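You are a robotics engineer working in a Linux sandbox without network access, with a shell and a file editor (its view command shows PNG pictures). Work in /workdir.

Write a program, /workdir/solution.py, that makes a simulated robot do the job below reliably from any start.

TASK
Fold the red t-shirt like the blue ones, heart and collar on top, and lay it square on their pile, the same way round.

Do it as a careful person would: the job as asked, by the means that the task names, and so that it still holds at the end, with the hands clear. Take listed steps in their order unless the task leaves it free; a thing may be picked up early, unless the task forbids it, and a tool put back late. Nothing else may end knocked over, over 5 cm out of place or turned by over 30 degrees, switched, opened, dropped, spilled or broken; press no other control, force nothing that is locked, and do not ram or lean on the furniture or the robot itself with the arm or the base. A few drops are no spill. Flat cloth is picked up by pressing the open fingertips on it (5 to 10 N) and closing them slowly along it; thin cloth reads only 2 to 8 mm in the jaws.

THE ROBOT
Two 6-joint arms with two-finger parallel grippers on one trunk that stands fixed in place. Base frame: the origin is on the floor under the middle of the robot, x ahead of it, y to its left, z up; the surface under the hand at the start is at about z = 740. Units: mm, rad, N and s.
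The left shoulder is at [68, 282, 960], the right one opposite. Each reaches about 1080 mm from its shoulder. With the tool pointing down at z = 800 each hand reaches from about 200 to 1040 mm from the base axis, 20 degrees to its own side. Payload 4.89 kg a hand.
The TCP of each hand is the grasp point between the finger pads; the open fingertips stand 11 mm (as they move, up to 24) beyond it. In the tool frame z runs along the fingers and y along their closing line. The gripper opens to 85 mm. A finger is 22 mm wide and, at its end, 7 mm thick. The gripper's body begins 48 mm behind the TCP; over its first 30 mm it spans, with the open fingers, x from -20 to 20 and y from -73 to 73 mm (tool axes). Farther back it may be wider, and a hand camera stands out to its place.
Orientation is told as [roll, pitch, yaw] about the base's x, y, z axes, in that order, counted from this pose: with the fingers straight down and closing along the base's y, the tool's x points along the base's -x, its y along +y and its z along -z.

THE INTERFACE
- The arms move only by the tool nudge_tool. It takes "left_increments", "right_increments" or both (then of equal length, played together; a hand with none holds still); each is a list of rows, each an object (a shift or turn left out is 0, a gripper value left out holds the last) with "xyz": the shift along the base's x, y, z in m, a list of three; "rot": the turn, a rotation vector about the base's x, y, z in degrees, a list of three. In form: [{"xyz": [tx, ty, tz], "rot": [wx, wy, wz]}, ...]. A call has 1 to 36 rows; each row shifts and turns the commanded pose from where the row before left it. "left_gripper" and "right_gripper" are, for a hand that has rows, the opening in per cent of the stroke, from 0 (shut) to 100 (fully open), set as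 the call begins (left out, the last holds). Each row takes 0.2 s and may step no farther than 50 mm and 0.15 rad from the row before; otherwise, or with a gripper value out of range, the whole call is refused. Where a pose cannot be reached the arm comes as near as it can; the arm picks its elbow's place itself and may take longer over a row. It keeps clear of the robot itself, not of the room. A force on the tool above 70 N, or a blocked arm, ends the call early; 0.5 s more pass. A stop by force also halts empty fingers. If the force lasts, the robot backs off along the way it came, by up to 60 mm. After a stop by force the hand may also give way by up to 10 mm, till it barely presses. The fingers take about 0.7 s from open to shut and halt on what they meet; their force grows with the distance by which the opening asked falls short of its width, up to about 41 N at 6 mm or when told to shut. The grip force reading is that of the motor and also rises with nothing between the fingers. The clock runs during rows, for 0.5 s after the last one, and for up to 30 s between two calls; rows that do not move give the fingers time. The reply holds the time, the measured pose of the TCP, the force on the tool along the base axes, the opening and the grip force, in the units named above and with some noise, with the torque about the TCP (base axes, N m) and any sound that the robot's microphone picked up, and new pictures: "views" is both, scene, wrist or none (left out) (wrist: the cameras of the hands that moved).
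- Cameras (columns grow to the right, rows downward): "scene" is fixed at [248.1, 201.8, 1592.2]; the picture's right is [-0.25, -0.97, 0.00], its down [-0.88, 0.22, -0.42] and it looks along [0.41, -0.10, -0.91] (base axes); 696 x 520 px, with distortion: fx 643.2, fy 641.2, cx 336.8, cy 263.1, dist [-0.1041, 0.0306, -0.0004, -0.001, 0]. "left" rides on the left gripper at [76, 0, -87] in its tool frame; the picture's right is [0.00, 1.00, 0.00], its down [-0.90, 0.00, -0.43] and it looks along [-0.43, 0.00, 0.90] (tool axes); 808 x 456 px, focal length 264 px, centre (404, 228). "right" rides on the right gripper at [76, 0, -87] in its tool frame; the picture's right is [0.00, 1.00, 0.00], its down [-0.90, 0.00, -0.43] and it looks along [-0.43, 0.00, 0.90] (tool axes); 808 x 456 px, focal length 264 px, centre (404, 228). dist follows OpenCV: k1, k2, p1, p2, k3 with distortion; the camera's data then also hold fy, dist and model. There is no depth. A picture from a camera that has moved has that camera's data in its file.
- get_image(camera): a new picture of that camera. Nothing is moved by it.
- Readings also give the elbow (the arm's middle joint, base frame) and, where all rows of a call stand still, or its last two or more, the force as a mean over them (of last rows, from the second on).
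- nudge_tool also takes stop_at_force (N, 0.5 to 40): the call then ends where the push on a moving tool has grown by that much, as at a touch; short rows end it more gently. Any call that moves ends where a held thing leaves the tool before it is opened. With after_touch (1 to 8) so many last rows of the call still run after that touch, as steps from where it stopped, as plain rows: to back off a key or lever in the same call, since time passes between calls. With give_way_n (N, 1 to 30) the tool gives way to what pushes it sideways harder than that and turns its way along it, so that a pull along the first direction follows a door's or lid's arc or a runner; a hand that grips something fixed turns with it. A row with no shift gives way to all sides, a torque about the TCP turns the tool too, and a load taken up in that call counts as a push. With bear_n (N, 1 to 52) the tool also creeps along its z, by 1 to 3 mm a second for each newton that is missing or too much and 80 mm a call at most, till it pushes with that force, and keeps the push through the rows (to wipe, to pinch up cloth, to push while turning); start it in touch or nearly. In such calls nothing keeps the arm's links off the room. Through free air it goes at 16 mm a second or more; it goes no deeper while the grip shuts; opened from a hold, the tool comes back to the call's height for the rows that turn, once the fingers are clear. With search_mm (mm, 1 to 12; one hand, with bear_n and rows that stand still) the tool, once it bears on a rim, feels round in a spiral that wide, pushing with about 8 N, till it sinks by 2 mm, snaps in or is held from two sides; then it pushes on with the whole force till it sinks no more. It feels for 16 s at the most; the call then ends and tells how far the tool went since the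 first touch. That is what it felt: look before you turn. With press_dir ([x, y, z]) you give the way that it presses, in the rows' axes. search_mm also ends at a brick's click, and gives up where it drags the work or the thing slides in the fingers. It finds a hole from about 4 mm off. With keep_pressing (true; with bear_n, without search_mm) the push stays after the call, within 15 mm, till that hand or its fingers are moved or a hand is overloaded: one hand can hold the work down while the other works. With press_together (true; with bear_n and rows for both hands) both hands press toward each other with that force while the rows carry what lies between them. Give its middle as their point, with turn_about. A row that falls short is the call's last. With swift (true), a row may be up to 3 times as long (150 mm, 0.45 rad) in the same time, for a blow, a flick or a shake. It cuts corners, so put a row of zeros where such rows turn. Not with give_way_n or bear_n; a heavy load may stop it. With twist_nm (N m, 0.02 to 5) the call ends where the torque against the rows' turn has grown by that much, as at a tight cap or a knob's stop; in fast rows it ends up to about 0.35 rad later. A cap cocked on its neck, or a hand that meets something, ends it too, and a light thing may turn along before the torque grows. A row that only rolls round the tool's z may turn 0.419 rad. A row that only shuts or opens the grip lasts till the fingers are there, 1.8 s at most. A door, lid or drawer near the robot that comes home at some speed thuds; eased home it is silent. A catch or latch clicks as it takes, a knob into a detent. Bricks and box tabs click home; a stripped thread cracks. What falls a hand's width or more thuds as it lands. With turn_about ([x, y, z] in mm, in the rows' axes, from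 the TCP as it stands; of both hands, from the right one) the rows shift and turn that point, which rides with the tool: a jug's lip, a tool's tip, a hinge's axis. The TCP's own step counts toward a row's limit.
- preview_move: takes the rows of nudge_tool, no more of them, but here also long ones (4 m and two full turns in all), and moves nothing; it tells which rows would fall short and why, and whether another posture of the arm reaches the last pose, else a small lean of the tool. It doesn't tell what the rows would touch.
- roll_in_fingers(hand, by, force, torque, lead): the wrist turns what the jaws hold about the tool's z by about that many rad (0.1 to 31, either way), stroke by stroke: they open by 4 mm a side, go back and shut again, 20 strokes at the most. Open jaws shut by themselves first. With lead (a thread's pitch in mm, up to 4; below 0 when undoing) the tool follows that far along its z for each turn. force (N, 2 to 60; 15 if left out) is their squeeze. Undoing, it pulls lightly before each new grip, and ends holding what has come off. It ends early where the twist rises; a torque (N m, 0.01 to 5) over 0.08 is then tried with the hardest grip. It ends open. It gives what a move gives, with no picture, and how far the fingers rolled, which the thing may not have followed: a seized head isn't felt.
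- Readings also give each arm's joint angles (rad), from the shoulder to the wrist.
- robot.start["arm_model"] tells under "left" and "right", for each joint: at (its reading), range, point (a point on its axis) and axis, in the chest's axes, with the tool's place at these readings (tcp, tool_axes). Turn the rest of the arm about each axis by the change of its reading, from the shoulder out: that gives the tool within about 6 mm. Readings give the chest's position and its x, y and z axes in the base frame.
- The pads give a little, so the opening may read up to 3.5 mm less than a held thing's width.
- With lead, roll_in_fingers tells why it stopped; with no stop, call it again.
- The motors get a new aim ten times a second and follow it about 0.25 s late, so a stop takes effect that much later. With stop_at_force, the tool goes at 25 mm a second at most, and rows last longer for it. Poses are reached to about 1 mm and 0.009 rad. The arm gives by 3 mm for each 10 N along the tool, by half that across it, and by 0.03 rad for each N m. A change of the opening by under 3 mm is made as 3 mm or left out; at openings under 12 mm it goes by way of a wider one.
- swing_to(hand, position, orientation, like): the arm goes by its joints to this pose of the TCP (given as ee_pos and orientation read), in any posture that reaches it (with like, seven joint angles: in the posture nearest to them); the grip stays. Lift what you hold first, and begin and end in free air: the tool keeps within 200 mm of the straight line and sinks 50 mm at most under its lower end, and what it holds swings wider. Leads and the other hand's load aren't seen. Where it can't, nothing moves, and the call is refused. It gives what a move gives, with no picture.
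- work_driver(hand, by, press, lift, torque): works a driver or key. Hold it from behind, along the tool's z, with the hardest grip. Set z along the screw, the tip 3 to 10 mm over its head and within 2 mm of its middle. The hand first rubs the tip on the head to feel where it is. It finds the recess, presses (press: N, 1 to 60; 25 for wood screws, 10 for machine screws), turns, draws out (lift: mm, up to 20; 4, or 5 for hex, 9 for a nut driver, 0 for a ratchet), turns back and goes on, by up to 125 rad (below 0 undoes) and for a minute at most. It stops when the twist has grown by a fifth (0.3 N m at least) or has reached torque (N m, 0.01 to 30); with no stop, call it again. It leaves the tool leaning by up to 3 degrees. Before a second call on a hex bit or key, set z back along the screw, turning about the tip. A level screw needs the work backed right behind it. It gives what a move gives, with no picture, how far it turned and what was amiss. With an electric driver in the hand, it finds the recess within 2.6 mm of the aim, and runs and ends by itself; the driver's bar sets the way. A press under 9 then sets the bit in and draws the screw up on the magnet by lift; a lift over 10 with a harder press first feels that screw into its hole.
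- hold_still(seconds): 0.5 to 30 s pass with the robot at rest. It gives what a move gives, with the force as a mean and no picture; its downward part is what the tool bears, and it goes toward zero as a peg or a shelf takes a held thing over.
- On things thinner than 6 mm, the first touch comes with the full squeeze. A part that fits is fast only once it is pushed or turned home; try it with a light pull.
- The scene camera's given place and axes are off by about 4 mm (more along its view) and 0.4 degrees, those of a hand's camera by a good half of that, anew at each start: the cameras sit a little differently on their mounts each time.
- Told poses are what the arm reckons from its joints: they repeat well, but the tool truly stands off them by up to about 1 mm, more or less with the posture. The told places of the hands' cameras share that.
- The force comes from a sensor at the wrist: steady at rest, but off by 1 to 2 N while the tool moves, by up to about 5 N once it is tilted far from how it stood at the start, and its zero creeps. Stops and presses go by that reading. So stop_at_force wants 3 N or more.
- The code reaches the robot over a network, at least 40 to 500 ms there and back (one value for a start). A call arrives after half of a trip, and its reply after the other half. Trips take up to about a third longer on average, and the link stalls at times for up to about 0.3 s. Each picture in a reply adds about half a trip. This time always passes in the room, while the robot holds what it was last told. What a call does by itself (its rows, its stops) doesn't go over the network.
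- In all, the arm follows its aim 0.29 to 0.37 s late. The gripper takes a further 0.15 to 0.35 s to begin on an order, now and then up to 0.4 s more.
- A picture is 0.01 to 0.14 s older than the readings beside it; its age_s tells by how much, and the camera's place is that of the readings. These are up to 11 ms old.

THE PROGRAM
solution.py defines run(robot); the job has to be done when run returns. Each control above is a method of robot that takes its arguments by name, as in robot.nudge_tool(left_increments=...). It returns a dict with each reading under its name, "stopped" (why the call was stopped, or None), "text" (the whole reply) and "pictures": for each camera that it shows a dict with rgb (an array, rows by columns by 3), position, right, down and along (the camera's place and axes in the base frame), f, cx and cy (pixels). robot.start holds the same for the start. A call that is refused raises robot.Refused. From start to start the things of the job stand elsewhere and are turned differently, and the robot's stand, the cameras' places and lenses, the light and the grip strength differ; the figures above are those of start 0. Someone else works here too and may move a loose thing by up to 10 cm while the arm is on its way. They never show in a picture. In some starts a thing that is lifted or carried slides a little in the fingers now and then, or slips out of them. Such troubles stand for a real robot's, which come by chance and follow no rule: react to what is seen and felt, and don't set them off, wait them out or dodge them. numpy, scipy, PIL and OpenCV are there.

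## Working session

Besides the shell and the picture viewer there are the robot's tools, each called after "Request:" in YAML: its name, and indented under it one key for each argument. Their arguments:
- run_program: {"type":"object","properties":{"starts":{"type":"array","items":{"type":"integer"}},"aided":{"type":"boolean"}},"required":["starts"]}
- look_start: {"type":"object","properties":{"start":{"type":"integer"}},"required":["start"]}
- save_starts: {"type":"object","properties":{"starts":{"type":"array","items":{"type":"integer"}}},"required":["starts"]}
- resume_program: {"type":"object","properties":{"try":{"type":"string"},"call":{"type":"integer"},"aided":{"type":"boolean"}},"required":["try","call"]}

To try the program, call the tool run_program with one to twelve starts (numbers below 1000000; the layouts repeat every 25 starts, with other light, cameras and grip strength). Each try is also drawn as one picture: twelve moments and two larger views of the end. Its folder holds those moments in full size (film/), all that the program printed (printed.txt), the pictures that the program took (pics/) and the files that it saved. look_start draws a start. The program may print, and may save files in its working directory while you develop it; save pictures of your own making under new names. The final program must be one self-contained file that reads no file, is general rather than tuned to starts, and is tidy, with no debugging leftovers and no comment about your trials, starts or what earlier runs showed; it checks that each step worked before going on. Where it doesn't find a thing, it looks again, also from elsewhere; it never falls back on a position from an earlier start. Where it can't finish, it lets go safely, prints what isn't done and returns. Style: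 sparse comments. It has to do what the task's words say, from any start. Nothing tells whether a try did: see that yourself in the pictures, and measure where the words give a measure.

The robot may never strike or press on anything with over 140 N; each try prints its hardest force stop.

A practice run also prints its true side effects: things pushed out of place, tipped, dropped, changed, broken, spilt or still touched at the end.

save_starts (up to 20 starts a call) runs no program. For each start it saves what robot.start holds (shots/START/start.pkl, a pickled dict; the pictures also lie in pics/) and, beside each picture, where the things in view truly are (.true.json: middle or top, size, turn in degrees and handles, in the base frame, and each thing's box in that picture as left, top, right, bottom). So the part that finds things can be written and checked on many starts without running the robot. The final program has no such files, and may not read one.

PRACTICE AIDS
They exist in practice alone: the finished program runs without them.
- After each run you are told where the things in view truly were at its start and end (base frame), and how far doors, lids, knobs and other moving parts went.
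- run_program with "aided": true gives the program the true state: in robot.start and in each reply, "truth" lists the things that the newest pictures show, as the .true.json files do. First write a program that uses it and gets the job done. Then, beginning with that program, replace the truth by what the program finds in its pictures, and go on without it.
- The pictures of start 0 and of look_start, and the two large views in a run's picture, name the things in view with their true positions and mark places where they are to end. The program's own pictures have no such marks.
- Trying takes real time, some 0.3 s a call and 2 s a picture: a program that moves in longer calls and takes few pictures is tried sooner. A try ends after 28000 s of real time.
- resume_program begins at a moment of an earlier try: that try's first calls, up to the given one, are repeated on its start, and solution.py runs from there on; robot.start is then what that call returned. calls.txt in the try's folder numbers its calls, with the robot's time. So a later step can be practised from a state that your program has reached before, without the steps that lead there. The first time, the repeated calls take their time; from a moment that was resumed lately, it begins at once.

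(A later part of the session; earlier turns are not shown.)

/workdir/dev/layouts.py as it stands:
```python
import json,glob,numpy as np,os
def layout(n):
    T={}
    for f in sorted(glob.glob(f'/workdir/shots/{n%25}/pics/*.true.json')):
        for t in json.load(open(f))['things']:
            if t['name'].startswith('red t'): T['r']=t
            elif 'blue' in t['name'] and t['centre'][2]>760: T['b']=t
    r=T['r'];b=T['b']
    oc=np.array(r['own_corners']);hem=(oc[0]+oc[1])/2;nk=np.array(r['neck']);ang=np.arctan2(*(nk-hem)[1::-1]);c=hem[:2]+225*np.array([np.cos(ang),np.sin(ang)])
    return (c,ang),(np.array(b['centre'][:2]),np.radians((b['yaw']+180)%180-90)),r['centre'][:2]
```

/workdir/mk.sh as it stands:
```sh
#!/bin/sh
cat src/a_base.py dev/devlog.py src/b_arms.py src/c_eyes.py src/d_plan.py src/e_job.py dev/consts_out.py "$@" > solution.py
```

```bash
cd /workdir && cat src/c_eyes.py src/d_plan.py
```

```text
# ---------------------------------------------------------------- seeing

OTHER, WOOD, RED, BLUE, CREAM = range(5)


class View:
    """A picture, its pixels sorted by colour against the colour of the table."""

    def __init__(self, picture):
        self.picture = picture
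        self.place = np.array(picture['position'], float)
        self.axes = np.array([picture[k] for k in ('right', 'down', 'along')], float)
        self.matrix = np.array([[picture['f'], 0, picture['cx']],
                                [0, picture.get('fy') or picture['f'], picture['cy']], [0, 0, 1]], float)
        dist = picture.get('dist')
        self.dist = np.zeros(5) if dist is None else np.array(dist, float)
        level = np.log(cv2.GaussianBlur(picture['rgb'][..., :3].astype(np.float32), (0, 0), 0.9) + 4)
        warm, cool, light = level[..., 0] - level[..., 1], level[..., 2] - level[..., 1], level[..., 1]
        wood = np.array([0.31, -0.49, 4.6])
        for width in (0.2, 0.12):
            near = np.hypot(warm - wood[0], cool - wood[1]) < width
            if near.mean() > 0.02:
                wood = np.array([np.median(channel[near]) for channel in (warm, cool, light)])
        warm, cool, light = warm - wood[0], cool - wood[1], light - wood[2]
        self.kinds = np.zeros(warm.shape, np.uint8)
        self.kinds[(warm < 0.1) & (warm > -0.35) & (cool > 0.13) & (cool < 0.45) & (light > -0.25)] = CREAM
        self.kinds[(warm > -0.12) & (warm < 0.4) & (cool < 0.13) & (cool > -0.4) & (light > -1.1)] = WOOD
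        self.kinds[(warm > 0.22) & (warm + cool > 0.42)] = RED
        self.kinds[(cool - warm > 0.72) & (light < -0.3)] = BLUE

    def kinds_at(self, xy, height):
        """The kinds seen at places on a level plane."""
        rays = np.concatenate([xy, np.full(xy.shape[:-1] + (1,), TABLE + height)], axis=-1) - self.place
        x, y, z = np.moveaxis(rays @ self.axes.T, -1, 0)
        ahead = z > 0.4 * np.hypot(x, y)
        x, y = x / np.where(ahead, z, np.inf), y / np.where(ahead, z, np.inf)
        k1, k2, p1, p2, k3 = self.dist
        r2 = x * x + y * y
        gain = 1 + r2 * (k1 + r2 * (k2 + r2 * k3))
        x, y = x * gain + 2 * p1 * x * y + p2 * (r2 + 2 * x * x), y * gain + p1 * (r2 + 2 * y * y) + 2 * p2 * x * y
        column = np.rint(self.matrix[0, 0] * x + self.matrix[0, 2]).astype(int)
        row = np.rint(self.matrix[1, 1] * y + self.matrix[1, 2]).astype(int)
        rows, columns = self.kinds.shape
        seen = ahead & (column >= 0) & (column < columns) & (row >= 0) & (row < rows)
        if self.dist.any():
            seen &= r2 < 1.0
        return np.where(seen, self.kinds[row.clip(0, rows - 1), column.clip(0, columns - 1)], OTHER)

    def border(self, inner, outer, height):
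        """Places on a level plane at which the kind inner ends against one of the kinds outer."""
        inside = cv2.morphologyEx((self.kinds == inner).astype(np.uint8), cv2.MORPH_OPEN, np.ones((3, 3)))
        beside = cv2.blur(np.isin(self.kinds, outer).astype(np.float32), (11, 11)) > 0.15
        pixels = []
        for axis in (0, 1):
            row, column = np.nonzero((inside != np.roll(inside, -1, axis)) & beside)
            keep = (row < inside.shape[0] - 1) & (column < inside.shape[1] - 1)
            pixels.append(np.stack([column + 0.5 * axis, row + 0.5 * (1 - axis)], axis=1)[keep])
        pixels = np.concatenate(pixels)
        if not len(pixels):
            return pixels
        flat = cv2.undistortPoints(pixels[:, None], self.matrix, self.dist)[:, 0]
        rays = np.c_[flat, np.ones(len(flat))] @ self.axes
        rays = rays[rays[:, 2] < -0.35 * np.linalg.norm(rays, axis=1)]
        return self.place[:2] + rays[:, :2] * ((TABLE + height - self.place[2]) / rays[:, 2:])


COLLAR = [(207, 0), (209, 25), (214, 42), (222, 54)]
OPEN_SIDE = COLLAR + [(208, 76), (172, 163), (120, 252), (111, 259), (22, 204), (36, 168), (-226, 166)]
FOLDED_SIDE = COLLAR + [(196, 83), (-227, 83)]
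PACKET_SIDE = [(98, 0), (101, 28), (110, 48), (99, 62), (89, 89), (-95, 87), (-106, 78), (-111, 1)]
HEART = [(92, 0), (106, 15), (112, 35), (105, 56), (90, 67), (70, 68), (48, 58), (30, 41), (-10, 0.1)]
CELL = 8.0
Match = namedtuple('Match', 'frame traced agreed spill')


def grid(u_range, v_range, step):
    return np.stack(np.meshgrid(np.arange(*u_range, step), np.arange(*v_range, step), indexing='ij'), axis=-1)


def loop(left, right):
    return np.concatenate([np.array(left, float), np.array(right[:0:-1], float) * (1, -1)])


def dotted(polygon):
    """Points 2 mm apart along a polygon, and its normals there."""
    points, normals = [], []
    for start, end in zip(polygon, np.roll(polygon, -1, axis=0)):
        length = np.linalg.norm(end - start)
        count = int(length // 2) + 1
        points += list(np.linspace(start, end, count, endpoint=False))
        normals += [np.array([end[1] - start[1], start[0] - end[0]]) / length] * count
    return np.array(points), np.array(normals)


def depth_in(polygon, uv):
    corners = polygon.astype(np.float32)
    depths = [cv2.pointPolygonTest(corners, (float(u), float(v)), True) for u, v in uv.reshape(-1, 2)]
    return np.reshape(depths, uv.shape[:-1])


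class Shape:
    """What a shirt looks like from above in one of its states."""

    def __init__(self, kind, left, right, edge_height, top_height, heart_shift=0.0):
        self.kind, self.heights = kind, (edge_height, top_height)
        self.polygons = loop(left, right), loop(HEART, HEART) + (heart_shift, 0)
        self.lines = [dotted(polygon) for polygon in self.polygons]
        self.radius = CELL * np.ceil(np.linalg.norm(self.polygons[0], axis=1).max() / CELL + 5)
        self.cells = grid(*[(-self.radius, self.radius + 1)] * 2, CELL)
        self.depth, self.heart_depth = (depth_in(polygon, self.cells) for polygon in self.polygons)

    def search(self, views):
        """The likeliest place and direction anywhere on the table."""
        cells = grid((100, 1300), (-1100, 800), CELL)
        seen = np.array([view.kinds_at(cells, self.heights[1]) for view in views])
        cloth, cream, wood = ((seen == kind).any(axis=0).astype(np.float32) for kind in (self.kind, CREAM, WOOD))
        heart = (self.heart_depth > 0) & (self.depth > 0)
        around = (self.depth < 0) & (self.depth > -36)
        layers = [(cloth - wood, ((self.depth > 0) & ~heart) - 1.0 * around), (cream * (1 - wood) - cloth - wood, 1.0 * heart)]
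        middle = (self.radius / CELL,) * 2
        best = (-np.inf,)
        for degrees in range(-180, 180, 6):
            turn = cv2.getRotationMatrix2D(middle, degrees, 1)
            score = sum(cv2.filter2D(found, -1, cv2.warpAffine(wanted.astype(np.float32), turn, wanted.shape),
                                     borderType=cv2.BORDER_CONSTANT) for found, wanted in layers)
            if score.max() > best[0]:
                best = (score.max(), Frame(cells.reshape(-1, 2)[score.argmax()], np.radians(degrees)))
        return best[1]

    def fit(self, views, frame):
        """Draws the outline and the heart onto the borders seen, and tells how well they agree."""
        borders = [np.concatenate([view.border(self.kind, outer, height) for view in views])
                   for outer, height in zip(([WOOD, CREAM], [CREAM]), self.heights)]
        trees = [cKDTree(points) for points, _ in self.lines]
        for reach in (24, 24, 16, 16, 10, 10, 10, 8, 8):
            system, wanted = np.diag([1.0, 1.0, 1e4]), np.zeros(3)
            for found, tree, (points, normals) in zip(borders, trees, self.lines):
                uv = frame.uv(found)
                gap, index = tree.query(uv, distance_upper_bound=reach)
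                uv, gap, index = uv[gap < reach], gap[gap < reach], index[gap < reach]
                crowd = np.bincount(index // 8, minlength=len(points))[index // 8]
                weight = (1 - (gap / reach) ** 2) ** 2 * 16 / np.maximum(crowd, 8)
                normal = normals[index]
                slope = np.c_[normal, uv[:, 0] * normal[:, 1] - uv[:, 1] * normal[:, 0]]
                system += (slope.T * weight) @ slope
                wanted += (slope.T * weight) @ ((uv - points[index]) * normal).sum(axis=1)
            frame = frame.moved(*np.linalg.solve(system, wanted))
        traced = np.concatenate([cKDTree(frame.uv(found)).query(points)[0] < 8
                                 for found, (points, _) in zip(borders, self.lines)]).mean()
        seen = np.array([view.kinds_at(frame.xy(self.cells), self.heights[1]) for view in views])
        cloth, cream, wood = ((seen == kind).any(axis=0) for kind in (self.kind, CREAM, WOOD))
        body, heart = (self.depth > 10) & (self.heart_depth < -10), (self.depth > 10) & (self.heart_depth > 10)
        agreed = min((cloth & body).sum() / (1 + ((cloth | wood) & body).sum()),
                     ((cream & heart).sum() + 5) / (5 + ((cream | cloth | wood) & heart).sum()))
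        spill = (cloth & ~wood & (self.depth < -15)).sum() * CELL ** 2
        return Match(frame, traced, agreed, spill)

    def find(self, views):
        return self.fit(views, self.search(views))


PILE_HEIGHT = 42.0
FLAT = Shape(RED, OPEN_SIDE, OPEN_SIDE, 2, 3)
HALF = Shape(RED, FOLDED_SIDE, OPEN_SIDE, 5, 8)
STRIP = Shape(RED, FOLDED_SIDE, FOLDED_SIDE, 8, 11)
PILE = Shape(BLUE, PACKET_SIDE, PACKET_SIDE, 31, PILE_HEIGHT, -109)


def strip_edges(views, frame):
    """The v of each edge of the strip at its middle, as seen by the hand on that side."""
    edges = {}
    for hand in HANDS:
        u, v = frame.uv(views[hand].border(RED, [WOOD, CREAM], STRIP.heights[0])).T
        near = (abs(u) < 50) & (abs(v - 87 * SIDE[hand]) < 20)
        edges[hand] = np.median(v[near]) if near.sum() > 20 else 85.0 * SIDE[hand]
    return edges


# ---------------------------------------------------------------- planning

FOLD_V = {'collar': 81.0, 'hem': 81.0}
ENDS = {'collar': 180.0, 'hem': -208.0}
CROSS_U = -7.0
INSET = 25.0
TAUT = 2.0
TWIST = 25.0
OUTWARD = {'left': -QUARTER, 'right': QUARTER}
LAYING = [(118, 238), (118, 225), (92, 200), (30, 145), (-22, 90), (-72, 45), (-97, 20)]


def side_fold_stops(shirt, goal, far, side):
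    """The stops for folding one side under, so that the shirt ends in the frame goal."""
    ends = {h: 'collar' if h == far else 'hem' for h in HANDS}

    def at(frame, inward, height, taut=2.0, apart=0.0):
        return {h: frame.pose(ENDS[e] + np.sign(ENDS[e]) * taut, side * (FOLD_V[e] - inward), height,
                              lean=(0, SIDE[h] * apart)) for h, e in ends.items()}

    top = (185, 178) if side > 0 else (165, 165)
    return {'hover': at(shirt, 0, 100, 0, 12), 'touch': at(shirt, 0, 7, 0),
            'lift': [at(shirt, 18, 35), at(goal, top[0] - 42, top[1] - 18, apart=12), at(goal, *top, apart=12)],
            'lay': [at(goal, top[0] - 40, top[1] - 27, apart=10), at(goal, 62, 72, apart=4), at(goal, 25, 33),
                    at(goal, 0, 13)],
            'leave': [at(goal, -6, 45), at(goal, -8, 100, apart=12)]}


def fold_margin(stops):
    keys = [stops['hover'], stops['touch'], *stops['lift'][1:], stops['lay'][-1], *stops['leave']]
    return min(margin(stop) for stop in keys)


def plan_side_fold(shirt, side, other_to_come):
    """Picks each hand's end of the shirt, and how far to draw and turn it to keep it within reach."""
    pivot = np.array([ENDS['hem'], side * FOLD_V['hem']])
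    best = None
    options = [(s, t, h) for s in range(0, 261, 20) for t in range(0, 25, 4) for h in HANDS]
    for shift, turn, far in sorted(options, key=lambda o: o[0] + 6 * o[1] + 60 * (o[2] == 'right')):
        if shift + turn and not other_to_come:
            continue
        turned = Frame((0, 0), shirt.angle + side * np.radians(turn))
        place = shirt.xy(pivot + (0, side * shift))
        place[0] = max(place[0], shirt.xy(pivot)[0])
        goal = Frame(place - turned.xy(pivot), turned.angle)
        stops = side_fold_stops(shirt, goal, far, side)
        spare = fold_margin(stops)
        if other_to_come and (best is None or spare > best[0]):
            spare = min(spare, max(fold_margin(side_fold_stops(goal, goal, h, -side)) for h in HANDS) - 6)
        if best is None or spare > best[0] + 1:
            best = (spare, goal, stops)
        if spare >= 0:
            break
    return best[1:]


def across(frame, u, height, half, leans):
    return {h: frame.pose(u, SIDE[h] * half, height, OUTWARD[h], leans[h]) for h in HANDS}


def cross_pinch_leans(frame, half):
    """Both hands lean left to pinch, the right one as far as it reaches, the left one clear of it."""
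    for right in np.arange(TWIST, -21, -2.5):
        for left in np.arange(max(right, 0), 36, 2.5):
            leans = {'left': (0, left), 'right': (0, right)}
            if min(margin(across(frame, CROSS_U, height, half, leans)) for height in (0, 60)) >= 0:
                return leans
    raise Trouble('the middle of the shirt is out of reach')


def hanging(frame, u, height, half, left_lean, wall):
    """Both hands on the fold, leant no further than reach, the other wrist and the wall demand."""
    for lean in [0, 5, -5, 10, -10, 15, -15, 20, -20, 25, -25, -30, -35]:
        right = frame.pose(u, -half, height, OUTWARD['right'], (0, lean))
        if spare_reach('right', right) >= 0 and skeleton('right', right)[1][2:, 1].min() > wall:
            break
    best = None
    options = [(back, left) for back in range(0, 66, 5) for left in np.arange(left_lean, 66, 2.5)]
    for back, left in sorted(options, key=lambda o: o[0] + 3 * o[1]):
        stop = {'left': frame.pose(u, half, height, OUTWARD['left'], (-back, left)), 'right': right}
        if stop['left'][1].apply([0, 0, 1])[2] < np.cos(np.radians(66 if height > 150 else 56)):
            continue
        spare = spare_reach('left', stop['left'])
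        if best is None or spare > best[0]:
            spare = min(spare, arm_gap(stop))
            if best is None or spare > best[0]:
                best = (spare, stop)
        if spare >= 0:
            break
    return best[1]


def pile_shift(pile, wall):
    """How far the pile has to come, along one of its edges, for the left hand to reach over it."""
    for length in range(0, 161, 5):
        for shift in ((-length, 0), (0, length)):
            if margin(hanging(pile.moved(*shift), LAYING[1][0], LAYING[1][1] + PILE_HEIGHT, 60, 15, wall)) >= 0:
                return np.array(shift, float)
    raise Trouble('the pile is out of reach')
```

```bash
cd /workdir && cat src/e_job.py dev/devlog.py dev/consts_out.py dev/e6.py dev/fake.py
```

```text
# ---------------------------------------------------------------- the job

class Moved(Exception):
    pass


class Job:
    def __init__(self, robot):
        self.arms = Arms(robot)
        self.first_views = [View(picture) for picture in robot.start['pictures'].values()]
        self.pile = None
        self.wall = -np.inf

    def views(self, hands=HANDS):
        pictures = self.arms.pictures('wrist', hands)
        keep(self.arms, pictures)  #DEV
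        return {hand: View(pictures[hand]) for hand in hands}

    def look_at_shirt(self, frame):
        self.arms.travel({h: within_reach(h, frame.pose(0, 115 * SIDE[h], 260, OUTWARD[h])) for h in HANDS}, grip=45)
        return self.views()

    def look_at_pile(self):
        self.arms.travel({'left': BASE.pose(560, 260, 240, OUTWARD['left']),
                          'right': self.pile.pose(0, 25, 290, OUTWARD['right'])})
        return [self.views(['right'])['right']]

    def pinch(self, shape, frame):
        match = shape.fit(self.views().values(), frame)
        note('touch check', frame.apart(match.frame), match[1:])  #DEV
        self.arms.wait(HANDS, 5, bear_n=7)
        self.arms.wait(HANDS, 3, grip=0, bear_n=7)

    def fold_side(self, shape, shirt, side):
        goal, stops = plan_side_fold(shirt, side, shape is FLAT)
        note('plan', shirt, goal, fold_margin(stops))  #DEV
        tag('touch%d' % side)  #DEV
        self.arms.travel(stops['hover'], grip=45)
        self.arms.move([stops['touch']])
        self.pinch(shape, shirt)
        tag('lift')  #DEV
        self.arms.move(stops['lift'], 25)
        self.arms.move(stops['lay'], 18)
        self.arms.wait(HANDS, grip=22)
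        self.arms.move(stops['leave'], 30)
        return goal

    def push_pile(self, shift, lean):
        """Slides the pile along one of its own axes, with the open fingertips low on its edge."""
        length = np.linalg.norm(shift)
        way = self.pile.moved(turn=np.arctan2(shift[1], shift[0]))
        edge = -(114.5 if abs(shift[0]) > abs(shift[1]) else 94.5) - 11
        turn = Frame((0, 0), way.angle - 0.5).angle
        yaw = 0.0 if abs(turn) < QUARTER and not lean else -np.pi * np.sign(turn)
        if abs(turn) < QUARTER: yaw = 0.0

        def at(u, height):
            return {'right': way.pose(u, 0, height, yaw, (-lean, 0))}

        self.arms.travel(at(edge - 30, 130), grip=70)
        self.arms.move([at(edge - 30, 5)], 30)
        self.views(['right'])  #DEV
        self.arms.move([at(edge + length, 5)], 8)
        self.arms.move([at(edge + length - 25, 8), at(edge + length - 30, 130)], 30)

    def fold_onto_pile(self, strip, edges):
        half = (edges['left'] - edges['right']) / 2 - INSET
        strip = strip.moved(0, (edges['left'] + edges['right']) / 2)
        leans = cross_pinch_leans(strip, half)
        note('cross', edges, half, leans)  #DEV
        tag('touch3')  #DEV
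        self.arms.travel(across(strip, CROSS_U, 90, half + 12, leans), grip=50)
        self.arms.move([across(strip, CROSS_U, 45, half, leans), across(strip, CROSS_U, 13, half, leans)])
        self.pinch(STRIP, strip)
        half += TAUT
        lean = min(leans['left'][1] + TWIST, 55)
        top = LAYING[0][1] + PILE_HEIGHT
        tag('hang')  #DEV
        self.arms.move([across(strip, CROSS_U, 35, half, leans)]
                       + [hanging(strip, CROSS_U, height, half, lean, self.wall) for height in (130, 200, top)], 25)
        start, end = strip.moved(CROSS_U), self.pile.moved(LAYING[0][0])
        frames = [Frame(start.centre + k * (end.centre - start.centre), start.angle + k * (end.angle - start.angle))
                  for k in np.linspace(0, 1, 7)[1:]]
        self.views()  #DEV
        tag('over')  #DEV
        self.arms.move([hanging(frame, 0, top, half, lean, self.wall) for frame in frames], 25)
        self.arms.wait(HANDS, 2)
        match = PILE.find([self.views(['right'])['right']])
        note('pile check', self.pile.apart(match.frame), match[1:])  #DEV
        tag('lay')  #DEV
        self.arms.move([hanging(self.pile, u, height + PILE_HEIGHT, half, lean if height > 60 else min(lean, 40), self.wall)
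                        for u, height in LAYING[1:]], 18)
        self.arms.wait(HANDS, grip=28)
        now = self.arms.poses()
        back = {h: (tip + turn.apply([0, 0, 30]) + np.append(-8 * self.pile.axes[0], 8), turn) for h, (tip, turn) in now.items()}
        clear = {h: (tip + np.append(self.pile.axes[1] * 40 * (h == 'left'), 80), turn) for h, (tip, turn) in back.items()}
        self.arms.move([back, clear], 30)


import time, pickle
T0 = time.time()
NCALL = [0]
TAG = ['start']
LOG = open('log.txt', 'w')
def note(*a):
    print(*[np.round(x, 2).tolist() if isinstance(x, (float, tuple, np.ndarray)) else x for x in a], file=LOG, flush=True)
def log(arms, r):
    NCALL[0] += 1
    s = arms.state
    extra = [l.replace('hand out of reach, approached as far as the arm can', 'SHORT') for l in r['text'].split('\n') if any(k in l for k in ('reach', 'short', 'sound', 'thud', 'meet'))]
    note('#%d %s t=%.1f/%.0f %s' % (NCALL[0], TAG[0], r['t'], time.time() - T0, r['stopped'] or ''),
          *['| %s %s F%.0f w%.1f' % (h[0], np.round(s[h + '_ee_pos']).astype(int).tolist(), np.linalg.norm(s[h + '_contact_force']), s[h + '_grip_width']) for h in HANDS], *extra)
    if r.get('truth') and r.get('pictures'): arms.truth = r['truth']
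def tag(t): TAG[0] = t
def keep(arms, pics, **more):
    pickle.dump({'pictures': pics, 'truth': getattr(arms, 'truth', []), 'poses': {h: (arms.state[h + '_ee_pos'], arms.state[h + '_orientation']) for h in HANDS}, **more}, open('k_%s_%03d.pkl' % (TAG[0], NCALL[0]), 'wb'))


CENTRES = {0: (652.0, 110.0), 1: (735.0, 93.0), 2: (596.0, 158.0), 3: (624.0, -9.0), 4: (647.0, 22.0), 5: (678.0, 67.0), 6: (688.0, 82.0), 7: (697.0, 113.0), 8: (640.0, 96.0), 9: (666.0, -76.0), 10: (651.0, 3.0), 11: (673.0, -37.0), 12: (641.0, 95.0), 13: (686.0, 30.0), 14: (667.0, 121.0), 15: (591.0, -20.0), 16: (628.0, -27.0), 17: (700.0, -63.0), 18: (597.0, 115.0), 19: (690.0, 20.0), 20: (588.0, -11.0), 21: (685.0, 58.0), 22: (659.0, -38.0), 23: (675.0, 61.0), 24: (664.0, -20.0)}
PILES = {0: (472.0, -299.0, 0), 1: (714.0, -356.0, -8), 2: (579.0, -353.0, 27), 3: (557.0, -456.0, -9), 4: (553.0, -452.0, 17), 5: (574.0, -333.0, -1), 6: (658.0, -320.0, -13), 7: (684.0, -352.0, 22), 8: (688.0, -343.0, 12), 9: (679.0, -471.0, 25), 10: (540.0, -465.0, -10), 11: (645.0, -564.0, 18), 12: (507.0, -355.0, -3), 13: (718.0, -439.0, -28), 14: (681.0, -330.0, 30), 15: (562.0, -406.0, -23), 16: (577.0, -437.0, -5), 17: (593.0, -377.0, 0), 18: (490.0, -332.0, 5), 19: (655.0, -389.0, 33), 20: (659.0, -402.0, 33), 21: (627.0, -393.0, 19), 22: (556.0, -442.0, 16), 23: (678.0, -422.0, 34), 24: (706.0, -418.0, -24)}
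def red(a): return [t for t in a.truth if t['name'].startswith('red t')][0]
def run(robot):
    global INSET,TAUT,TWIST
    j=Job(robot); a=j.arms
    F=FLAT.find(j.first_views).frame; j.pile=PILE.find(j.first_views).frame
    key=min(CENTRES,key=lambda k:np.linalg.norm(np.array(CENTRES[k])-F.xy((6,0)))+np.linalg.norm(PILES[k][:2]-j.pile.centre))
    V=dict(fc=81,fh=81); V.update(VARIANTS[key]); INSET,TAUT,TWIST=V['i'],V['s'],V['t']; FOLD_V.update(collar=V['fc'],hem=V['fh'])
    j.wall=j.pile.centre[1]-190
    def see(shape,F,name):
        tag(name); v=j.look_at_shirt(F); m=shape.find(list(v.values())); note(name,m.frame,m[1:]); return m.frame,v
    F,_=see(FLAT,F,'flat'); G=j.fold_side(FLAT,F,1)
    F,_=see(HALF,G,'half'); j.fold_side(HALF,F,-1)
    tag('pile'); j.pile=PILE.find(j.look_at_pile()).frame; home=j.pile
    shift=pile_shift(j.pile,j.wall); note('pile',j.pile,shift)
    if np.linalg.norm(shift)>12:
        tag('pull'); j.push_pile(shift*(1+8/np.linalg.norm(shift)),0); j.pile=j.pile.moved(*shift); j.pile=PILE.find(j.look_at_pile()).frame; note('pile now',j.pile)
    F,v=see(STRIP,F,'strip')
    j.fold_onto_pile(F,strip_edges(v,F))
    def report(name):
        tag(name); j.look_at_pile(); t=red(a); b=max([t for t in a.truth if 'blue' in t['name']],key=lambda t:t['centre'][2])
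        P=Frame(b['centre'],np.radians((b['yaw']+180)%180-90)) if b['centre'][2]>760 else j.pile
        keep(a,a.state['pictures'],frame=(P.centre,P.angle))
        I=lambda x:P.uv(np.array(x)[...,:2]).round().astype(int).tolist()
        print(name,key,V,'corners',I(t['corners']),'neck',I(t['neck']),'own',I(t['own_corners']),'top',t['top_z'])
    report('end')
    if home.apart(j.pile)>15:
        back=j.pile.uv(home.centre); back[np.argmin(abs(back))]=0
        tag('push'); j.push_pile(back,35); j.pile=j.pile.moved(*back); report('end')
X=lambda i,s,t,**k:dict(i=i,s=s,t=t,**k)
VARIANTS={3:X(25,2,25),4:X(25,2,33),6:X(32,2,25),7:X(32,5,0),8:X(32,5,15),10:X(25,4,15),14:X(38,4,15),15:X(25,0,25),20:X(32,0,33),22:X(25,2,25,fh=77,fc=85),13:X(32,3,25),24:X(25,3,20)}
"""Kinematic dry run: perception is replaced by bookkeeping."""
import sys,pickle,json,glob,numpy as np,os,io,contextlib,time
sys.path.insert(0,'/workdir/dev')
from layouts import layout
from scipy.spatial.transform import Rotation as Rot
import importlib.util
os.chdir('/tmp')
spec=importlib.util.spec_from_file_location('sol','/workdir/solution.py');S=importlib.util.module_from_spec(spec);spec.loader.exec_module(S)
class Fake:
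    def __init__(s,n):
        s.start=pickle.load(open(f'/workdir/shots/{n}/start.pkl','rb'));s.st=dict(s.start);s.worst={};s.miny=(0,);s.q6=0;s.low=(999,)
    def nudge_tool(s,**k):
        n=max(len(k.get(h+'_increments',[])) for h in S.HANDS);assert 1<=n<=36
        for i in range(n):
            for h in S.HANDS:
                if h+'_increments' not in k: continue
                r=k[h+'_increments'][i];d=np.array(r.get('xyz',[0,0,0]))*1000;w=np.radians(r.get('rot',[0,0,0]))
                assert np.linalg.norm(d)<=50 and np.linalg.norm(w)<=.15,(d,w)
                s.st[h+'_ee_pos']=(np.array(s.st[h+'_ee_pos'])+d).tolist();s.st[h+'_orientation']=(Rot.from_rotvec(w)*Rot.from_euler('xyz',s.st[h+'_orientation'])).as_euler('xyz').tolist()
                if h+'_gripper' in k: s.st[h+'_grip_width']=max(4,k[h+'_gripper']*.85)
            a=S.Arms(s);a.state=s.st;p=a.poses();m=(round(S.arm_gap(p)),*[round(S.spare_reach(h,p[h])) for h in S.HANDS])
            if min(m)<min(s.worst.get(S.TAG[0],(-3,))): s.worst[S.TAG[0]]=m
            y=S.skeleton('right',p['right'])[1][2:,1].min()
            if y<s.miny[0]: s.miny=(round(y),S.TAG[0])
            for h in S.HANDS:
                sk=S.skeleton(h,p[h])[1];e=sk[3]-sk[4];ax=p[h][1].apply([0,1,0]);ax2=p[h][1].apply([-1,0,0]);off=sk[5]-sk[4]
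                q=np.degrees(np.arctan2(off@ax,-off@ax2))
                if abs(q)>abs(s.q6): s.q6=round(q)
                z=(p[h][0]+p[h][1].apply([-100,0,100]))[2]-740
                if z<s.low[0]: s.low=(round(z),S.TAG[0])
        s.st['t']+=.2*n+.5
        return {**s.st,'stopped':None,'text':'','pictures':s.start['pictures']}
S.keep=lambda *a,**k:None
def dry(n,F=None,P=None):
    f=Fake(n);W={'shirt':F or S.Frame(*layout(n)[0]),'pile':P or S.Frame(*layout(n)[1]),'shape':S.FLAT}
    def find(self,views,frame=None):
        if self is S.PILE: return S.Match(W['pile'],1,1,0)
        return S.Match(W['shirt'],1,1,0) if self is W['shape'] else S.Match(W['shirt'],.3,.3,50000)
    S.Shape.find=find;S.Shape.fit=find;S.Shape.search=lambda self,views:find(self,views).frame;S.strip_edges=lambda v,F:{'left':89,'right':-81}
    class J(JOB):
        def fold_side(self,shape,shirt,side):
            W['shirt']=JOB.fold_side(self,shape,shirt,side);W['shape']=S.HALF if shape is S.FLAT else S.STRIP;return W['shirt']
        def push_pile(self,shift,*a):
            JOB.push_pile(self,shift,*a);W['pile']=W['pile'].moved(*shift)
    S.Job=J;S.Arms.truth=[{'name':'red t','corners':[[0,0]],'own_corners':[[0,0]],'neck':[0,0],'top_z':0},{'name':'blue','centre':[0,0,0],'yaw':0}]
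    S.LOG=io.StringIO();o=io.StringIO();t=time.time()
    with contextlib.redirect_stdout(o): S.run(f)
    L=[l for l in S.LOG.getvalue().split('\n') if l.startswith(('cross','pile ('))]
    print(n,f.worst,'wall',f.miny[0]-round(layout(n)[1][0][1]),f.miny[1],'q6',f.q6,'cam',f.low,'T',round(f.st['t']),'cpu',round(time.time()-t),[l.split('}',1)[-1].replace('np.float64','')[-62:] for l in L])
    return o.getvalue(),S.LOG.getvalue()
JOB=S.Job
if __name__=='__main__':
    for n in map(int,sys.argv[1:]): dry(n)
```

```bash
cd /workdir && python - <<'E'
import re
p='src/d_plan.py'; s=open(p).read()
s=s.replace("""    options = [(back, left) for back in range(0, 66, 5) for left in np.arange(left_lean, 66, 2.5)]
    for back, left in sorted(options, key=lambda o: o[0] + 3 * o[1]):""","""    options = [(back, left) for back in range(0, 66, 5) for left in np.arange(0, 66, 2.5)]
    for back, left in sorted(options, key=lambda o: o[0] + 3 * abs(o[1] - left_lean)):""")
open(p,'w').write(s)
E
./mk.sh dev/e6.py && time python dev/fake.py 13 24 11 3 4 7 20
```

```text
13 {} wall -167 pull q6 -95 cam (30, 'push') T 102 cpu 3 ['pile (718, -439) at -28.0 deg [-75.0, 0.0]', " 53.0 {'left': (0, (27.5)), 'right': (0, (25.0))}"]
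24 {} wall -174 over q6 87 cam (30, 'push') T 99 cpu 3 ['pile (706, -418) at -24.0 deg [-45.0, 0.0]', " 60.0 {'left': (0, (20.0)), 'right': (0, (20.0))}"]Traceback (most recent call last):
  File "/workdir/dev/fake.py", line 53, in <module>
    for n in map(int,sys.argv[1:]): dry(n)
                                    ~~~^^^
  File "/workdir/dev/fake.py", line 47, in dry
    with contextlib.redirect_stdout(o): S.run(f)
                                        ~~~~~^^^
  File "/workdir/solution.py", line 619, in run
    V=dict(fc=81,fh=81); V.update(VARIANTS[key]); INSET,TAUT,TWIST=V['i'],V['s'],V['t']; FOLD_V.update(collar=V['fc'],hem=V['fh'])
                                  ~~~~~~~~^^^^^
KeyError: 11

real	0m6.492s
user	0m6.235s
sys	0m0.270s
```

```bash
cd /workdir && time python dev/fake.py 3 4 6 7 8 10 14 15 20 22
```

```text
3 {} wall -157 over q6 -113 cam (61, 'touch3') T 73 cpu 1 ['pile (557, -456) at -9.0 deg [0.0, 0.0]', " 60.0 {'left': (0, (25.0)), 'right': (0, (25.0))}"]
4 {} wall -137 lay q6 -142 cam (36, 'touch3') T 73 cpu 1 ['pile (553, -452) at 17.0 deg [0.0, 0.0]', " 60.0 {'left': (0, (35.5)), 'right': (0, (33.0))}"]
6 {} wall -189 lay q6 89 cam (56, 'touch3') T 71 cpu 1 ['pile (658, -320) at -13.0 deg [0.0, 0.0]', " 53.0 {'left': (0, (27.5)), 'right': (0, (25.0))}"]
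7 {'lay': (-4, 3, 172)} wall -186 lay q6 -129 cam (107, 'touch1') T 72 cpu 1 ['pile (684, -352) at 22.0 deg [0.0, 0.0]', " 53.0 {'left': (0, (2.5)), 'right': (0, (0.0))}"]
8 {} wall -176 lay q6 -117 cam (78, 'touch3') T 73 cpu 1 ['pile (688, -343) at 12.0 deg [0.0, 0.0]', " 53.0 {'left': (0, (17.5)), 'right': (0, (15.0))}"]
10 {} wall -156 over q6 -115 cam (84, 'touch3') T 73 cpu 1 ['pile (540, -465) at -10.0 deg [0.0, 0.0]', " 60.0 {'left': (0, (15.0)), 'right': (0, (15.0))}"]
14 {} wall -183 lay q6 -133 cam (73, 'touch3') T 72 cpu 1 ['pile (681, -330) at 30.0 deg [0.0, 0.0]', " 47.0 {'left': (0, (20.0)), 'right': (0, (15.0))}"]
15 {} wall -183 over q6 -89 cam (61, 'touch3') T 72 cpu 1 ['pile (562, -406) at -23.0 deg [0.0, 0.0]', " 60.0 {'left': (0, (25.0)), 'right': (0, (25.0))}"]
20 {} wall -180 lay q6 -146 cam (36, 'touch3') T 72 cpu 1 ['pile (659, -402) at 33.0 deg [0.0, 0.0]', " 53.0 {'left': (0, (35.5)), 'right': (0, (30.5))}"]
22 {} wall -140 lay q6 -139 cam (61, 'touch3') T 72 cpu 1 ['pile (556, -442) at 16.0 deg [0.0, 0.0]', " 60.0 {'left': (0, (25.0)), 'right': (0, (25.0))}"]
real	0m10.973s
user	0m10.432s
sys	0m0.649s
```

Request:
run_program:
  starts: [3,4,6,7,8,10,14,15,20,22,13,24]
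  aided: true

```text
start 3: the program ran to its end; ended at 112 s after 41 calls; force stops 0; side effects: none; picture: runs/009_start3/film.png
truly, at the start (base frame, mm): red t-shirt middle [624.0, -9.0, 742.0], its own corners (two of the hem, then the upper outer ends) [[396.0, 161.0, 742.0], [390.0, -172.0, 742.0], [734.0, -263.0, 743.0], [743.0, 241.0, 743.0]], the middle of its top edge [827.0, -13.0, 742.0], 100% lying open; folded blue t-shirt middle [557.0, -456.0, 771.0], turned -99.0 degrees; folded blue t-shirt middle [566.0, -460.0, 750.0], turned -101.0 degrees
truly, at the end (base frame, mm): red t-shirt middle [546.0, -447.0, 798.0], its own corners (two of the hem, then the upper outer ends) [[648.0, -408.0, 787.0], [626.0, -507.0, 786.0], [598.0, -405.0, 820.0], [615.0, -433.0, 806.0]], the middle of its top edge [644.0, -463.0, 783.0], 27% lying open; folded blue t-shirt middle [557.0, -456.0, 771.0], turned -99.0 degrees; folded blue t-shirt middle [566.0, -460.0, 750.0], turned -101.0 degrees
end 3 {'fc': 81, 'fh': 81, 'i': 25, 's': 2, 't': 25} corners [[-108, -80], [94, -79], [74, 118], [-104, 78]] neck [87, 7] own [[82, 62], [76, -40], [33, 57], [54, 32]] top 825.0

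start 4: the program ran to its end; ended at 101 s after 41 calls; force stops 0; side effects: none; picture: runs/009_start4/film.png
truly, at the start (base frame, mm): red t-shirt middle [647.0, 22.0, 742.0], its own corners (two of the hem, then the upper outer ends) [[368.0, 80.0, 742.0], [502.0, -224.0, 742.0], [853.0, -163.0, 743.0], [650.0, 299.0, 743.0]], the middle of its top edge [832.0, 103.0, 742.0], 100% lying open; folded blue t-shirt middle [553.0, -452.0, 771.0], turned -73.0 degrees; folded blue t-shirt middle [562.0, -441.0, 750.0], turned -76.0 degrees
truly, at the end (base frame, mm): red t-shirt middle [537.0, -448.0, 796.0], its own corners (two of the hem, then the upper outer ends) [[597.0, -320.0, 763.0], [636.0, -470.0, 788.0], [571.0, -390.0, 805.0], [603.0, -425.0, 802.0]], the middle of its top edge [634.0, -420.0, 783.0], 27% lying open; folded blue t-shirt middle [553.0, -452.0, 771.0], turned -73.0 degrees; folded blue t-shirt middle [562.0, -441.0, 750.0], turned -76.0 degrees
end 4 {'fc': 81, 'fh': 81, 'i': 25, 's': 2, 't': 33} corners [[-105, 88], [-112, -73], [88, -80], [81, 113]] neck [87, 7] own [[81, 113], [74, -41], [35, 54], [56, 11]] top 821.0

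start 6: the program ran to its end; ended at 117 s after 41 calls; force stops 0; side effects: none; picture: runs/009_start6/film.png
truly, at the start (base frame, mm): red t-shirt middle [688.0, 82.0, 742.0], its own corners (two of the hem, then the upper outer ends) [[438.0, 219.0, 742.0], [479.0, -112.0, 742.0], [833.0, -155.0, 743.0], [771.0, 346.0, 743.0]], the middle of its top edge [889.0, 106.0, 742.0], 100% lying open; folded blue t-shirt middle [658.0, -320.0, 771.0], turned -103.0 degrees; folded blue t-shirt middle [668.0, -321.0, 750.0], turned -106.0 degrees
truly, at the end (base frame, mm): red t-shirt middle [641.0, -315.0, 799.0], its own corners (two of the hem, then the upper outer ends) [[728.0, -324.0, 785.0], [717.0, -386.0, 788.0], [707.0, -275.0, 806.0], [684.0, -332.0, 805.0]], the middle of its top edge [745.0, -338.0, 783.0], 26% lying open; folded blue t-shirt middle [658.0, -320.0, 771.0], turned -103.0 degrees; folded blue t-shirt middle [668.0, -321.0, 750.0], turned -106.0 degrees
end 6 {'fc': 81, 'fh': 81, 'i': 32, 's': 2, 't': 25} corners [[-110, -78], [92, -83], [86, 99], [-107, 79]] neck [89, 2] own [[69, 12], [72, -51], [38, 55], [28, -6]] top 820.0

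start 7: the program ran to its end; ended at 108 s after 41 calls; force stops 0; side effects: none; picture: runs/009_start7/film.png
truly, at the start (base frame, mm): red t-shirt middle [697.0, 113.0, 742.0], its own corners (two of the hem, then the upper outer ends) [[444.0, 244.0, 742.0], [492.0, -85.0, 742.0], [847.0, -120.0, 743.0], [774.0, 379.0, 743.0]], the middle of its top edge [898.0, 142.0, 742.0], 100% lying open; folded blue t-shirt middle [684.0, -352.0, 771.0], turned -68.0 degrees; folded blue t-shirt middle [692.0, -344.0, 750.0], turned -70.0 degrees
truly, at the end (base frame, mm): red t-shirt middle [669.0, -358.0, 796.0], its own corners (two of the hem, then the upper outer ends) [[732.0, -301.0, 794.0], [749.0, -369.0, 791.0], [707.0, -298.0, 804.0], [724.0, -348.0, 787.0]], the middle of its top edge [780.0, -325.0, 783.0], 29% lying open; folded blue t-shirt middle [684.0, -352.0, 771.0], turned -68.0 degrees; folded blue t-shirt middle [692.0, -344.0, 750.0], turned -70.0 degrees
end 7 {'fc': 81, 'fh': 81, 'i': 32, 's': 5, 't': 0} corners [[-113, 84], [-115, -81], [81, -106], [84, 105]] neck [99, -11] own [[64, 29], [54, -40], [42, 41], [39, -11]] top 825.0

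start 8: the program ran to its end; ended at 107 s after 41 calls; force stops 0; side effects: none; picture: runs/009_start8/film.png
truly, at the start (base frame, mm): red t-shirt middle [640.0, 96.0, 742.0], its own corners (two of the hem, then the upper outer ends) [[364.0, 169.0, 742.0], [483.0, -142.0, 742.0], [837.0, -99.0, 743.0], [657.0, 373.0, 743.0]], the middle of its top edge [829.0, 169.0, 742.0], 100% lying open; folded blue t-shirt middle [688.0, -343.0, 771.0], turned -78.0 degrees; folded blue t-shirt middle [698.0, -331.0, 750.0], turned -81.0 degrees
truly, at the end (base frame, mm): red t-shirt middle [675.0, -344.0, 797.0], its own corners (two of the hem, then the upper outer ends) [[764.0, -280.0, 790.0], [774.0, -368.0, 789.0], [720.0, -295.0, 809.0], [693.0, -331.0, 807.0]], the middle of its top edge [780.0, -333.0, 784.0], 27% lying open; folded blue t-shirt middle [688.0, -343.0, 771.0], turned -78.0 degrees; folded blue t-shirt middle [698.0, -331.0, 750.0], turned -81.0 degrees
end 8 {'fc': 81, 'fh': 81, 'i': 32, 's': 5, 't': 15} corners [[-108, 83], [-110, -79], [86, -96], [86, 99]] neck [92, -9] own [[87, 46], [79, -42], [41, 40], [7, 11]] top 819.0

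start 10: the program ran to its end; ended at 102 s after 41 calls; force stops 0; side effects: none; picture: runs/009_start10/film.png
truly, at the start (base frame, mm): red t-shirt middle [651.0, 3.0, 742.0], its own corners (two of the hem, then the upper outer ends) [[398.0, 135.0, 742.0], [445.0, -194.0, 742.0], [800.0, -230.0, 743.0], [729.0, 269.0, 743.0]], the middle of its top edge [852.0, 32.0, 742.0], 100% lying open; folded blue t-shirt middle [540.0, -465.0, 771.0], turned -100.0 degrees; folded blue t-shirt middle [550.0, -468.0, 750.0], turned -103.0 degrees
truly, at the end (base frame, mm): red t-shirt middle [524.0, -458.0, 798.0], its own corners (two of the hem, then the upper outer ends) [[624.0, -442.0, 786.0], [611.0, -521.0, 786.0], [579.0, -428.0, 802.0], [563.0, -428.0, 809.0]], the middle of its top edge [625.0, -484.0, 783.0], 26% lying open; folded blue t-shirt middle [540.0, -465.0, 771.0], turned -100.0 degrees; folded blue t-shirt middle [550.0, -468.0, 750.0], turned -103.0 degrees
end 10 {'fc': 81, 'fh': 81, 'i': 25, 's': 4, 't': 15} corners [[-112, -81], [78, -96], [84, 95], [-107, 88]] neck [87, -4] own [[79, 37], [80, -43], [32, 43], [16, 40]] top 822.0

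start 14: the program ran to its end; ended at 103 s after 41 calls; force stops 0; side effects: none; picture: runs/009_start14/film.png
truly, at the start (base frame, mm): red t-shirt middle [667.0, 121.0, 742.0], its own corners (two of the hem, then the upper outer ends) [[408.0, 240.0, 742.0], [472.0, -87.0, 742.0], [828.0, -104.0, 743.0], [731.0, 391.0, 743.0]], the middle of its top edge [866.0, 160.0, 742.0], 100% lying open; folded blue t-shirt middle [681.0, -330.0, 771.0], turned -60.0 degrees; folded blue t-shirt middle [687.0, -325.0, 750.0], turned -62.0 degrees
truly, at the end (base frame, mm): red t-shirt middle [670.0, -334.0, 797.0], its own corners (two of the hem, then the upper outer ends) [[747.0, -276.0, 786.0], [755.0, -316.0, 787.0], [683.0, -268.0, 802.0], [718.0, -346.0, 804.0]], the middle of its top edge [759.0, -280.0, 783.0], 27% lying open; folded blue t-shirt middle [681.0, -330.0, 771.0], turned -60.0 degrees; folded blue t-shirt middle [687.0, -325.0, 750.0], turned -62.0 degrees
end 14 {'fc': 81, 'fh': 81, 'i': 38, 's': 4, 't': 15} corners [[-105, 80], [-101, -88], [97, -82], [86, 99]] neck [93, 4] own [[84, 14], [71, -25], [33, 53], [24, -32]] top 818.0

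start 15: the program ran to its end; ended at 102 s after 41 calls; force stops 0; side effects: none; picture: runs/009_start15/film.png
truly, at the start (base frame, mm): red t-shirt middle [591.0, -20.0, 742.0], its own corners (two of the hem, then the upper outer ends) [[335.0, 105.0, 742.0], [391.0, -223.0, 742.0], [747.0, -249.0, 743.0], [662.0, 248.0, 743.0]], the middle of its top edge [791.0, 14.0, 742.0], 100% lying open; folded blue t-shirt middle [562.0, -406.0, 771.0], turned -113.0 degrees; folded blue t-shirt middle [571.0, -402.0, 750.0], turned -115.0 degrees
truly, at the end (base frame, mm): red t-shirt middle [548.0, -396.0, 799.0], its own corners (two of the hem, then the upper outer ends) [[643.0, -412.0, 786.0], [603.0, -440.0, 795.0], [610.0, -356.0, 803.0], [574.0, -433.0, 802.0]], the middle of its top edge [642.0, -436.0, 783.0], 25% lying open; folded blue t-shirt middle [562.0, -406.0, 771.0], turned -113.0 degrees; folded blue t-shirt middle [571.0, -402.0, 750.0], turned -115.0 degrees
end 15 {'fc': 81, 'fh': 81, 'i': 25, 's': 0, 't': 25} corners [[-101, -82], [88, -84], [83, 95], [-112, 76]] neck [85, 4] own [[77, 26], [51, -15], [25, 65], [22, -20]] top 823.0

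start 20: the program ran to its end; ended at 121 s after 41 calls; force stops 0; side effects: none; picture: runs/009_start20/film.png
truly, at the start (base frame, mm): red t-shirt middle [588.0, -11.0, 742.0], its own corners (two of the hem, then the upper outer ends) [[336.0, 122.0, 742.0], [382.0, -208.0, 742.0], [736.0, -245.0, 743.0], [667.0, 255.0, 743.0]], the middle of its top edge [789.0, 17.0, 742.0], 100% lying open; folded blue t-shirt middle [659.0, -402.0, 771.0], turned -57.0 degrees; folded blue t-shirt middle [664.0, -397.0, 750.0], turned -60.0 degrees
truly, at the end (base frame, mm): red t-shirt middle [641.0, -406.0, 799.0], its own corners (two of the hem, then the upper outer ends) [[693.0, -361.0, 803.0], [726.0, -377.0, 785.0], [646.0, -324.0, 804.0], [690.0, -376.0, 810.0]], the middle of its top edge [731.0, -353.0, 783.0], 25% lying open; folded blue t-shirt middle [659.0, -402.0, 771.0], turned -57.0 degrees; folded blue t-shirt middle [664.0, -397.0, 750.0], turned -60.0 degrees
end 20 {'fc': 81, 'fh': 81, 'i': 32, 's': 0, 't': 33} corners [[-110, 77], [-110, -68], [89, -81], [77, 102]] neck [87, 2] own [[51, 16], [70, -16], [32, 72], [40, 5]] top 824.0

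start 22: the program ran to its end; ended at 95 s after 41 calls; force stops 0; side effects: none; picture: runs/009_start22/film.png
truly, at the start (base frame, mm): red t-shirt middle [659.0, -38.0, 742.0], its own corners (two of the hem, then the upper outer ends) [[441.0, 147.0, 742.0], [415.0, -185.0, 742.0], [754.0, -298.0, 743.0], [793.0, 205.0, 743.0]], the middle of its top edge [861.0, -53.0, 742.0], 100% lying open; folded blue t-shirt middle [556.0, -442.0, 771.0], turned -74.0 degrees; folded blue t-shirt middle [566.0, -430.0, 750.0], turned -76.0 degrees
truly, at the end (base frame, mm): red t-shirt middle [541.0, -441.0, 796.0], its own corners (two of the hem, then the upper outer ends) [[627.0, -367.0, 787.0], [631.0, -459.0, 789.0], [569.0, -371.0, 801.0], [607.0, -448.0, 788.0]], the middle of its top edge [646.0, -413.0, 783.0], 27% lying open; folded blue t-shirt middle [556.0, -442.0, 771.0], turned -74.0 degrees; folded blue t-shirt middle [566.0, -430.0, 750.0], turned -76.0 degrees
end 22 {'fc': 85, 'fh': 77, 'i': 25, 's': 2, 't': 25} corners [[-104, 84], [-105, -78], [89, -87], [81, 107]] neck [95, 3] own [[89, 53], [67, -37], [32, 65], [47, -20]] top 818.0

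start 13: the program ran to its end; ended at 138 s after 55 calls; force stops 0; side effects: none; picture: runs/009_start13/film.png
truly, at the start (base frame, mm): red t-shirt middle [686.0, 30.0, 742.0], its own corners (two of the hem, then the upper outer ends) [[412.0, 111.0, 742.0], [522.0, -203.0, 742.0], [877.0, -171.0, 743.0], [711.0, 306.0, 743.0]], the middle of its top edge [877.0, 97.0, 742.0], 100% lying open; folded blue t-shirt middle [718.0, -439.0, 771.0], turned -118.0 degrees; folded blue t-shirt middle [726.0, -436.0, 750.0], turned -121.0 degrees
truly, at the end (base frame, mm): red t-shirt middle [710.0, -423.0, 797.0], its own corners (two of the hem, then the upper outer ends) [[834.0, -398.0, 784.0], [782.0, -494.0, 789.0], [772.0, -386.0, 797.0], [740.0, -473.0, 806.0]], the middle of its top edge [802.0, -461.0, 786.0], 26% lying open; folded blue t-shirt middle [712.0, -430.0, 771.0], turned -110.0 degrees; folded blue t-shirt middle [709.0, -421.0, 750.0], turned -112.0 degrees
end 13 {'fc': 81, 'fh': 81, 'i': 32, 's': 3, 't': 25} corners [[-109, -76], [89, -79], [92, 95], [-108, 82]] neck [86, 3] own [[96, 72], [80, -36], [33, 63], [32, -29]] top 821.0
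end 13 {'fc': 81, 'fh': 81, 'i': 32, 's': 3, 't': 25} corners [[-100, -77], [96, -81], [101, 94], [-100, 81]] neck [95, 2] own [[104, 72], [88, -36], [41, 62], [41, -31]] top 821.0

start 24: the program ran to its end; ended at 129 s after 55 calls; force stops 0; side effects: none; picture: runs/009_start24/film.png
truly, at the start (base frame, mm): red t-shirt middle [664.0, -20.0, 742.0], its own corners (two of the hem, then the upper outer ends) [[416.0, 120.0, 742.0], [452.0, -211.0, 742.0], [805.0, -258.0, 743.0], [751.0, 243.0, 743.0]], the middle of its top edge [866.0, 2.0, 742.0], 100% lying open; folded blue t-shirt middle [706.0, -418.0, 771.0], turned -114.0 degrees; folded blue t-shirt middle [716.0, -413.0, 750.0], turned -116.0 degrees
truly, at the end (base frame, mm): red t-shirt middle [684.0, -404.0, 795.0], its own corners (two of the hem, then the upper outer ends) [[787.0, -401.0, 786.0], [759.0, -484.0, 786.0], [744.0, -364.0, 799.0], [721.0, -422.0, 793.0]], the middle of its top edge [784.0, -442.0, 783.0], 28% lying open; folded blue t-shirt middle [694.0, -410.0, 771.0], turned -108.0 degrees; folded blue t-shirt middle [697.0, -405.0, 750.0], turned -110.0 degrees
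end 24 {'fc': 81, 'fh': 81, 'i': 25, 's': 3, 't': 20} corners [[-112, -78], [87, -89], [80, 95], [-112, 90]] neck [90, -2] own [[81, 38], [79, -50], [28, 60], [24, -1]] top 820.0
end 24 {'fc': 81, 'fh': 81, 'i': 25, 's': 3, 't': 20} corners [[-107, -80], [93, -90], [86, 95], [-107, 88]] neck [95, -3] own [[86, 37], [85, -50], [33, 59], [29, -3]] top 820.0
```

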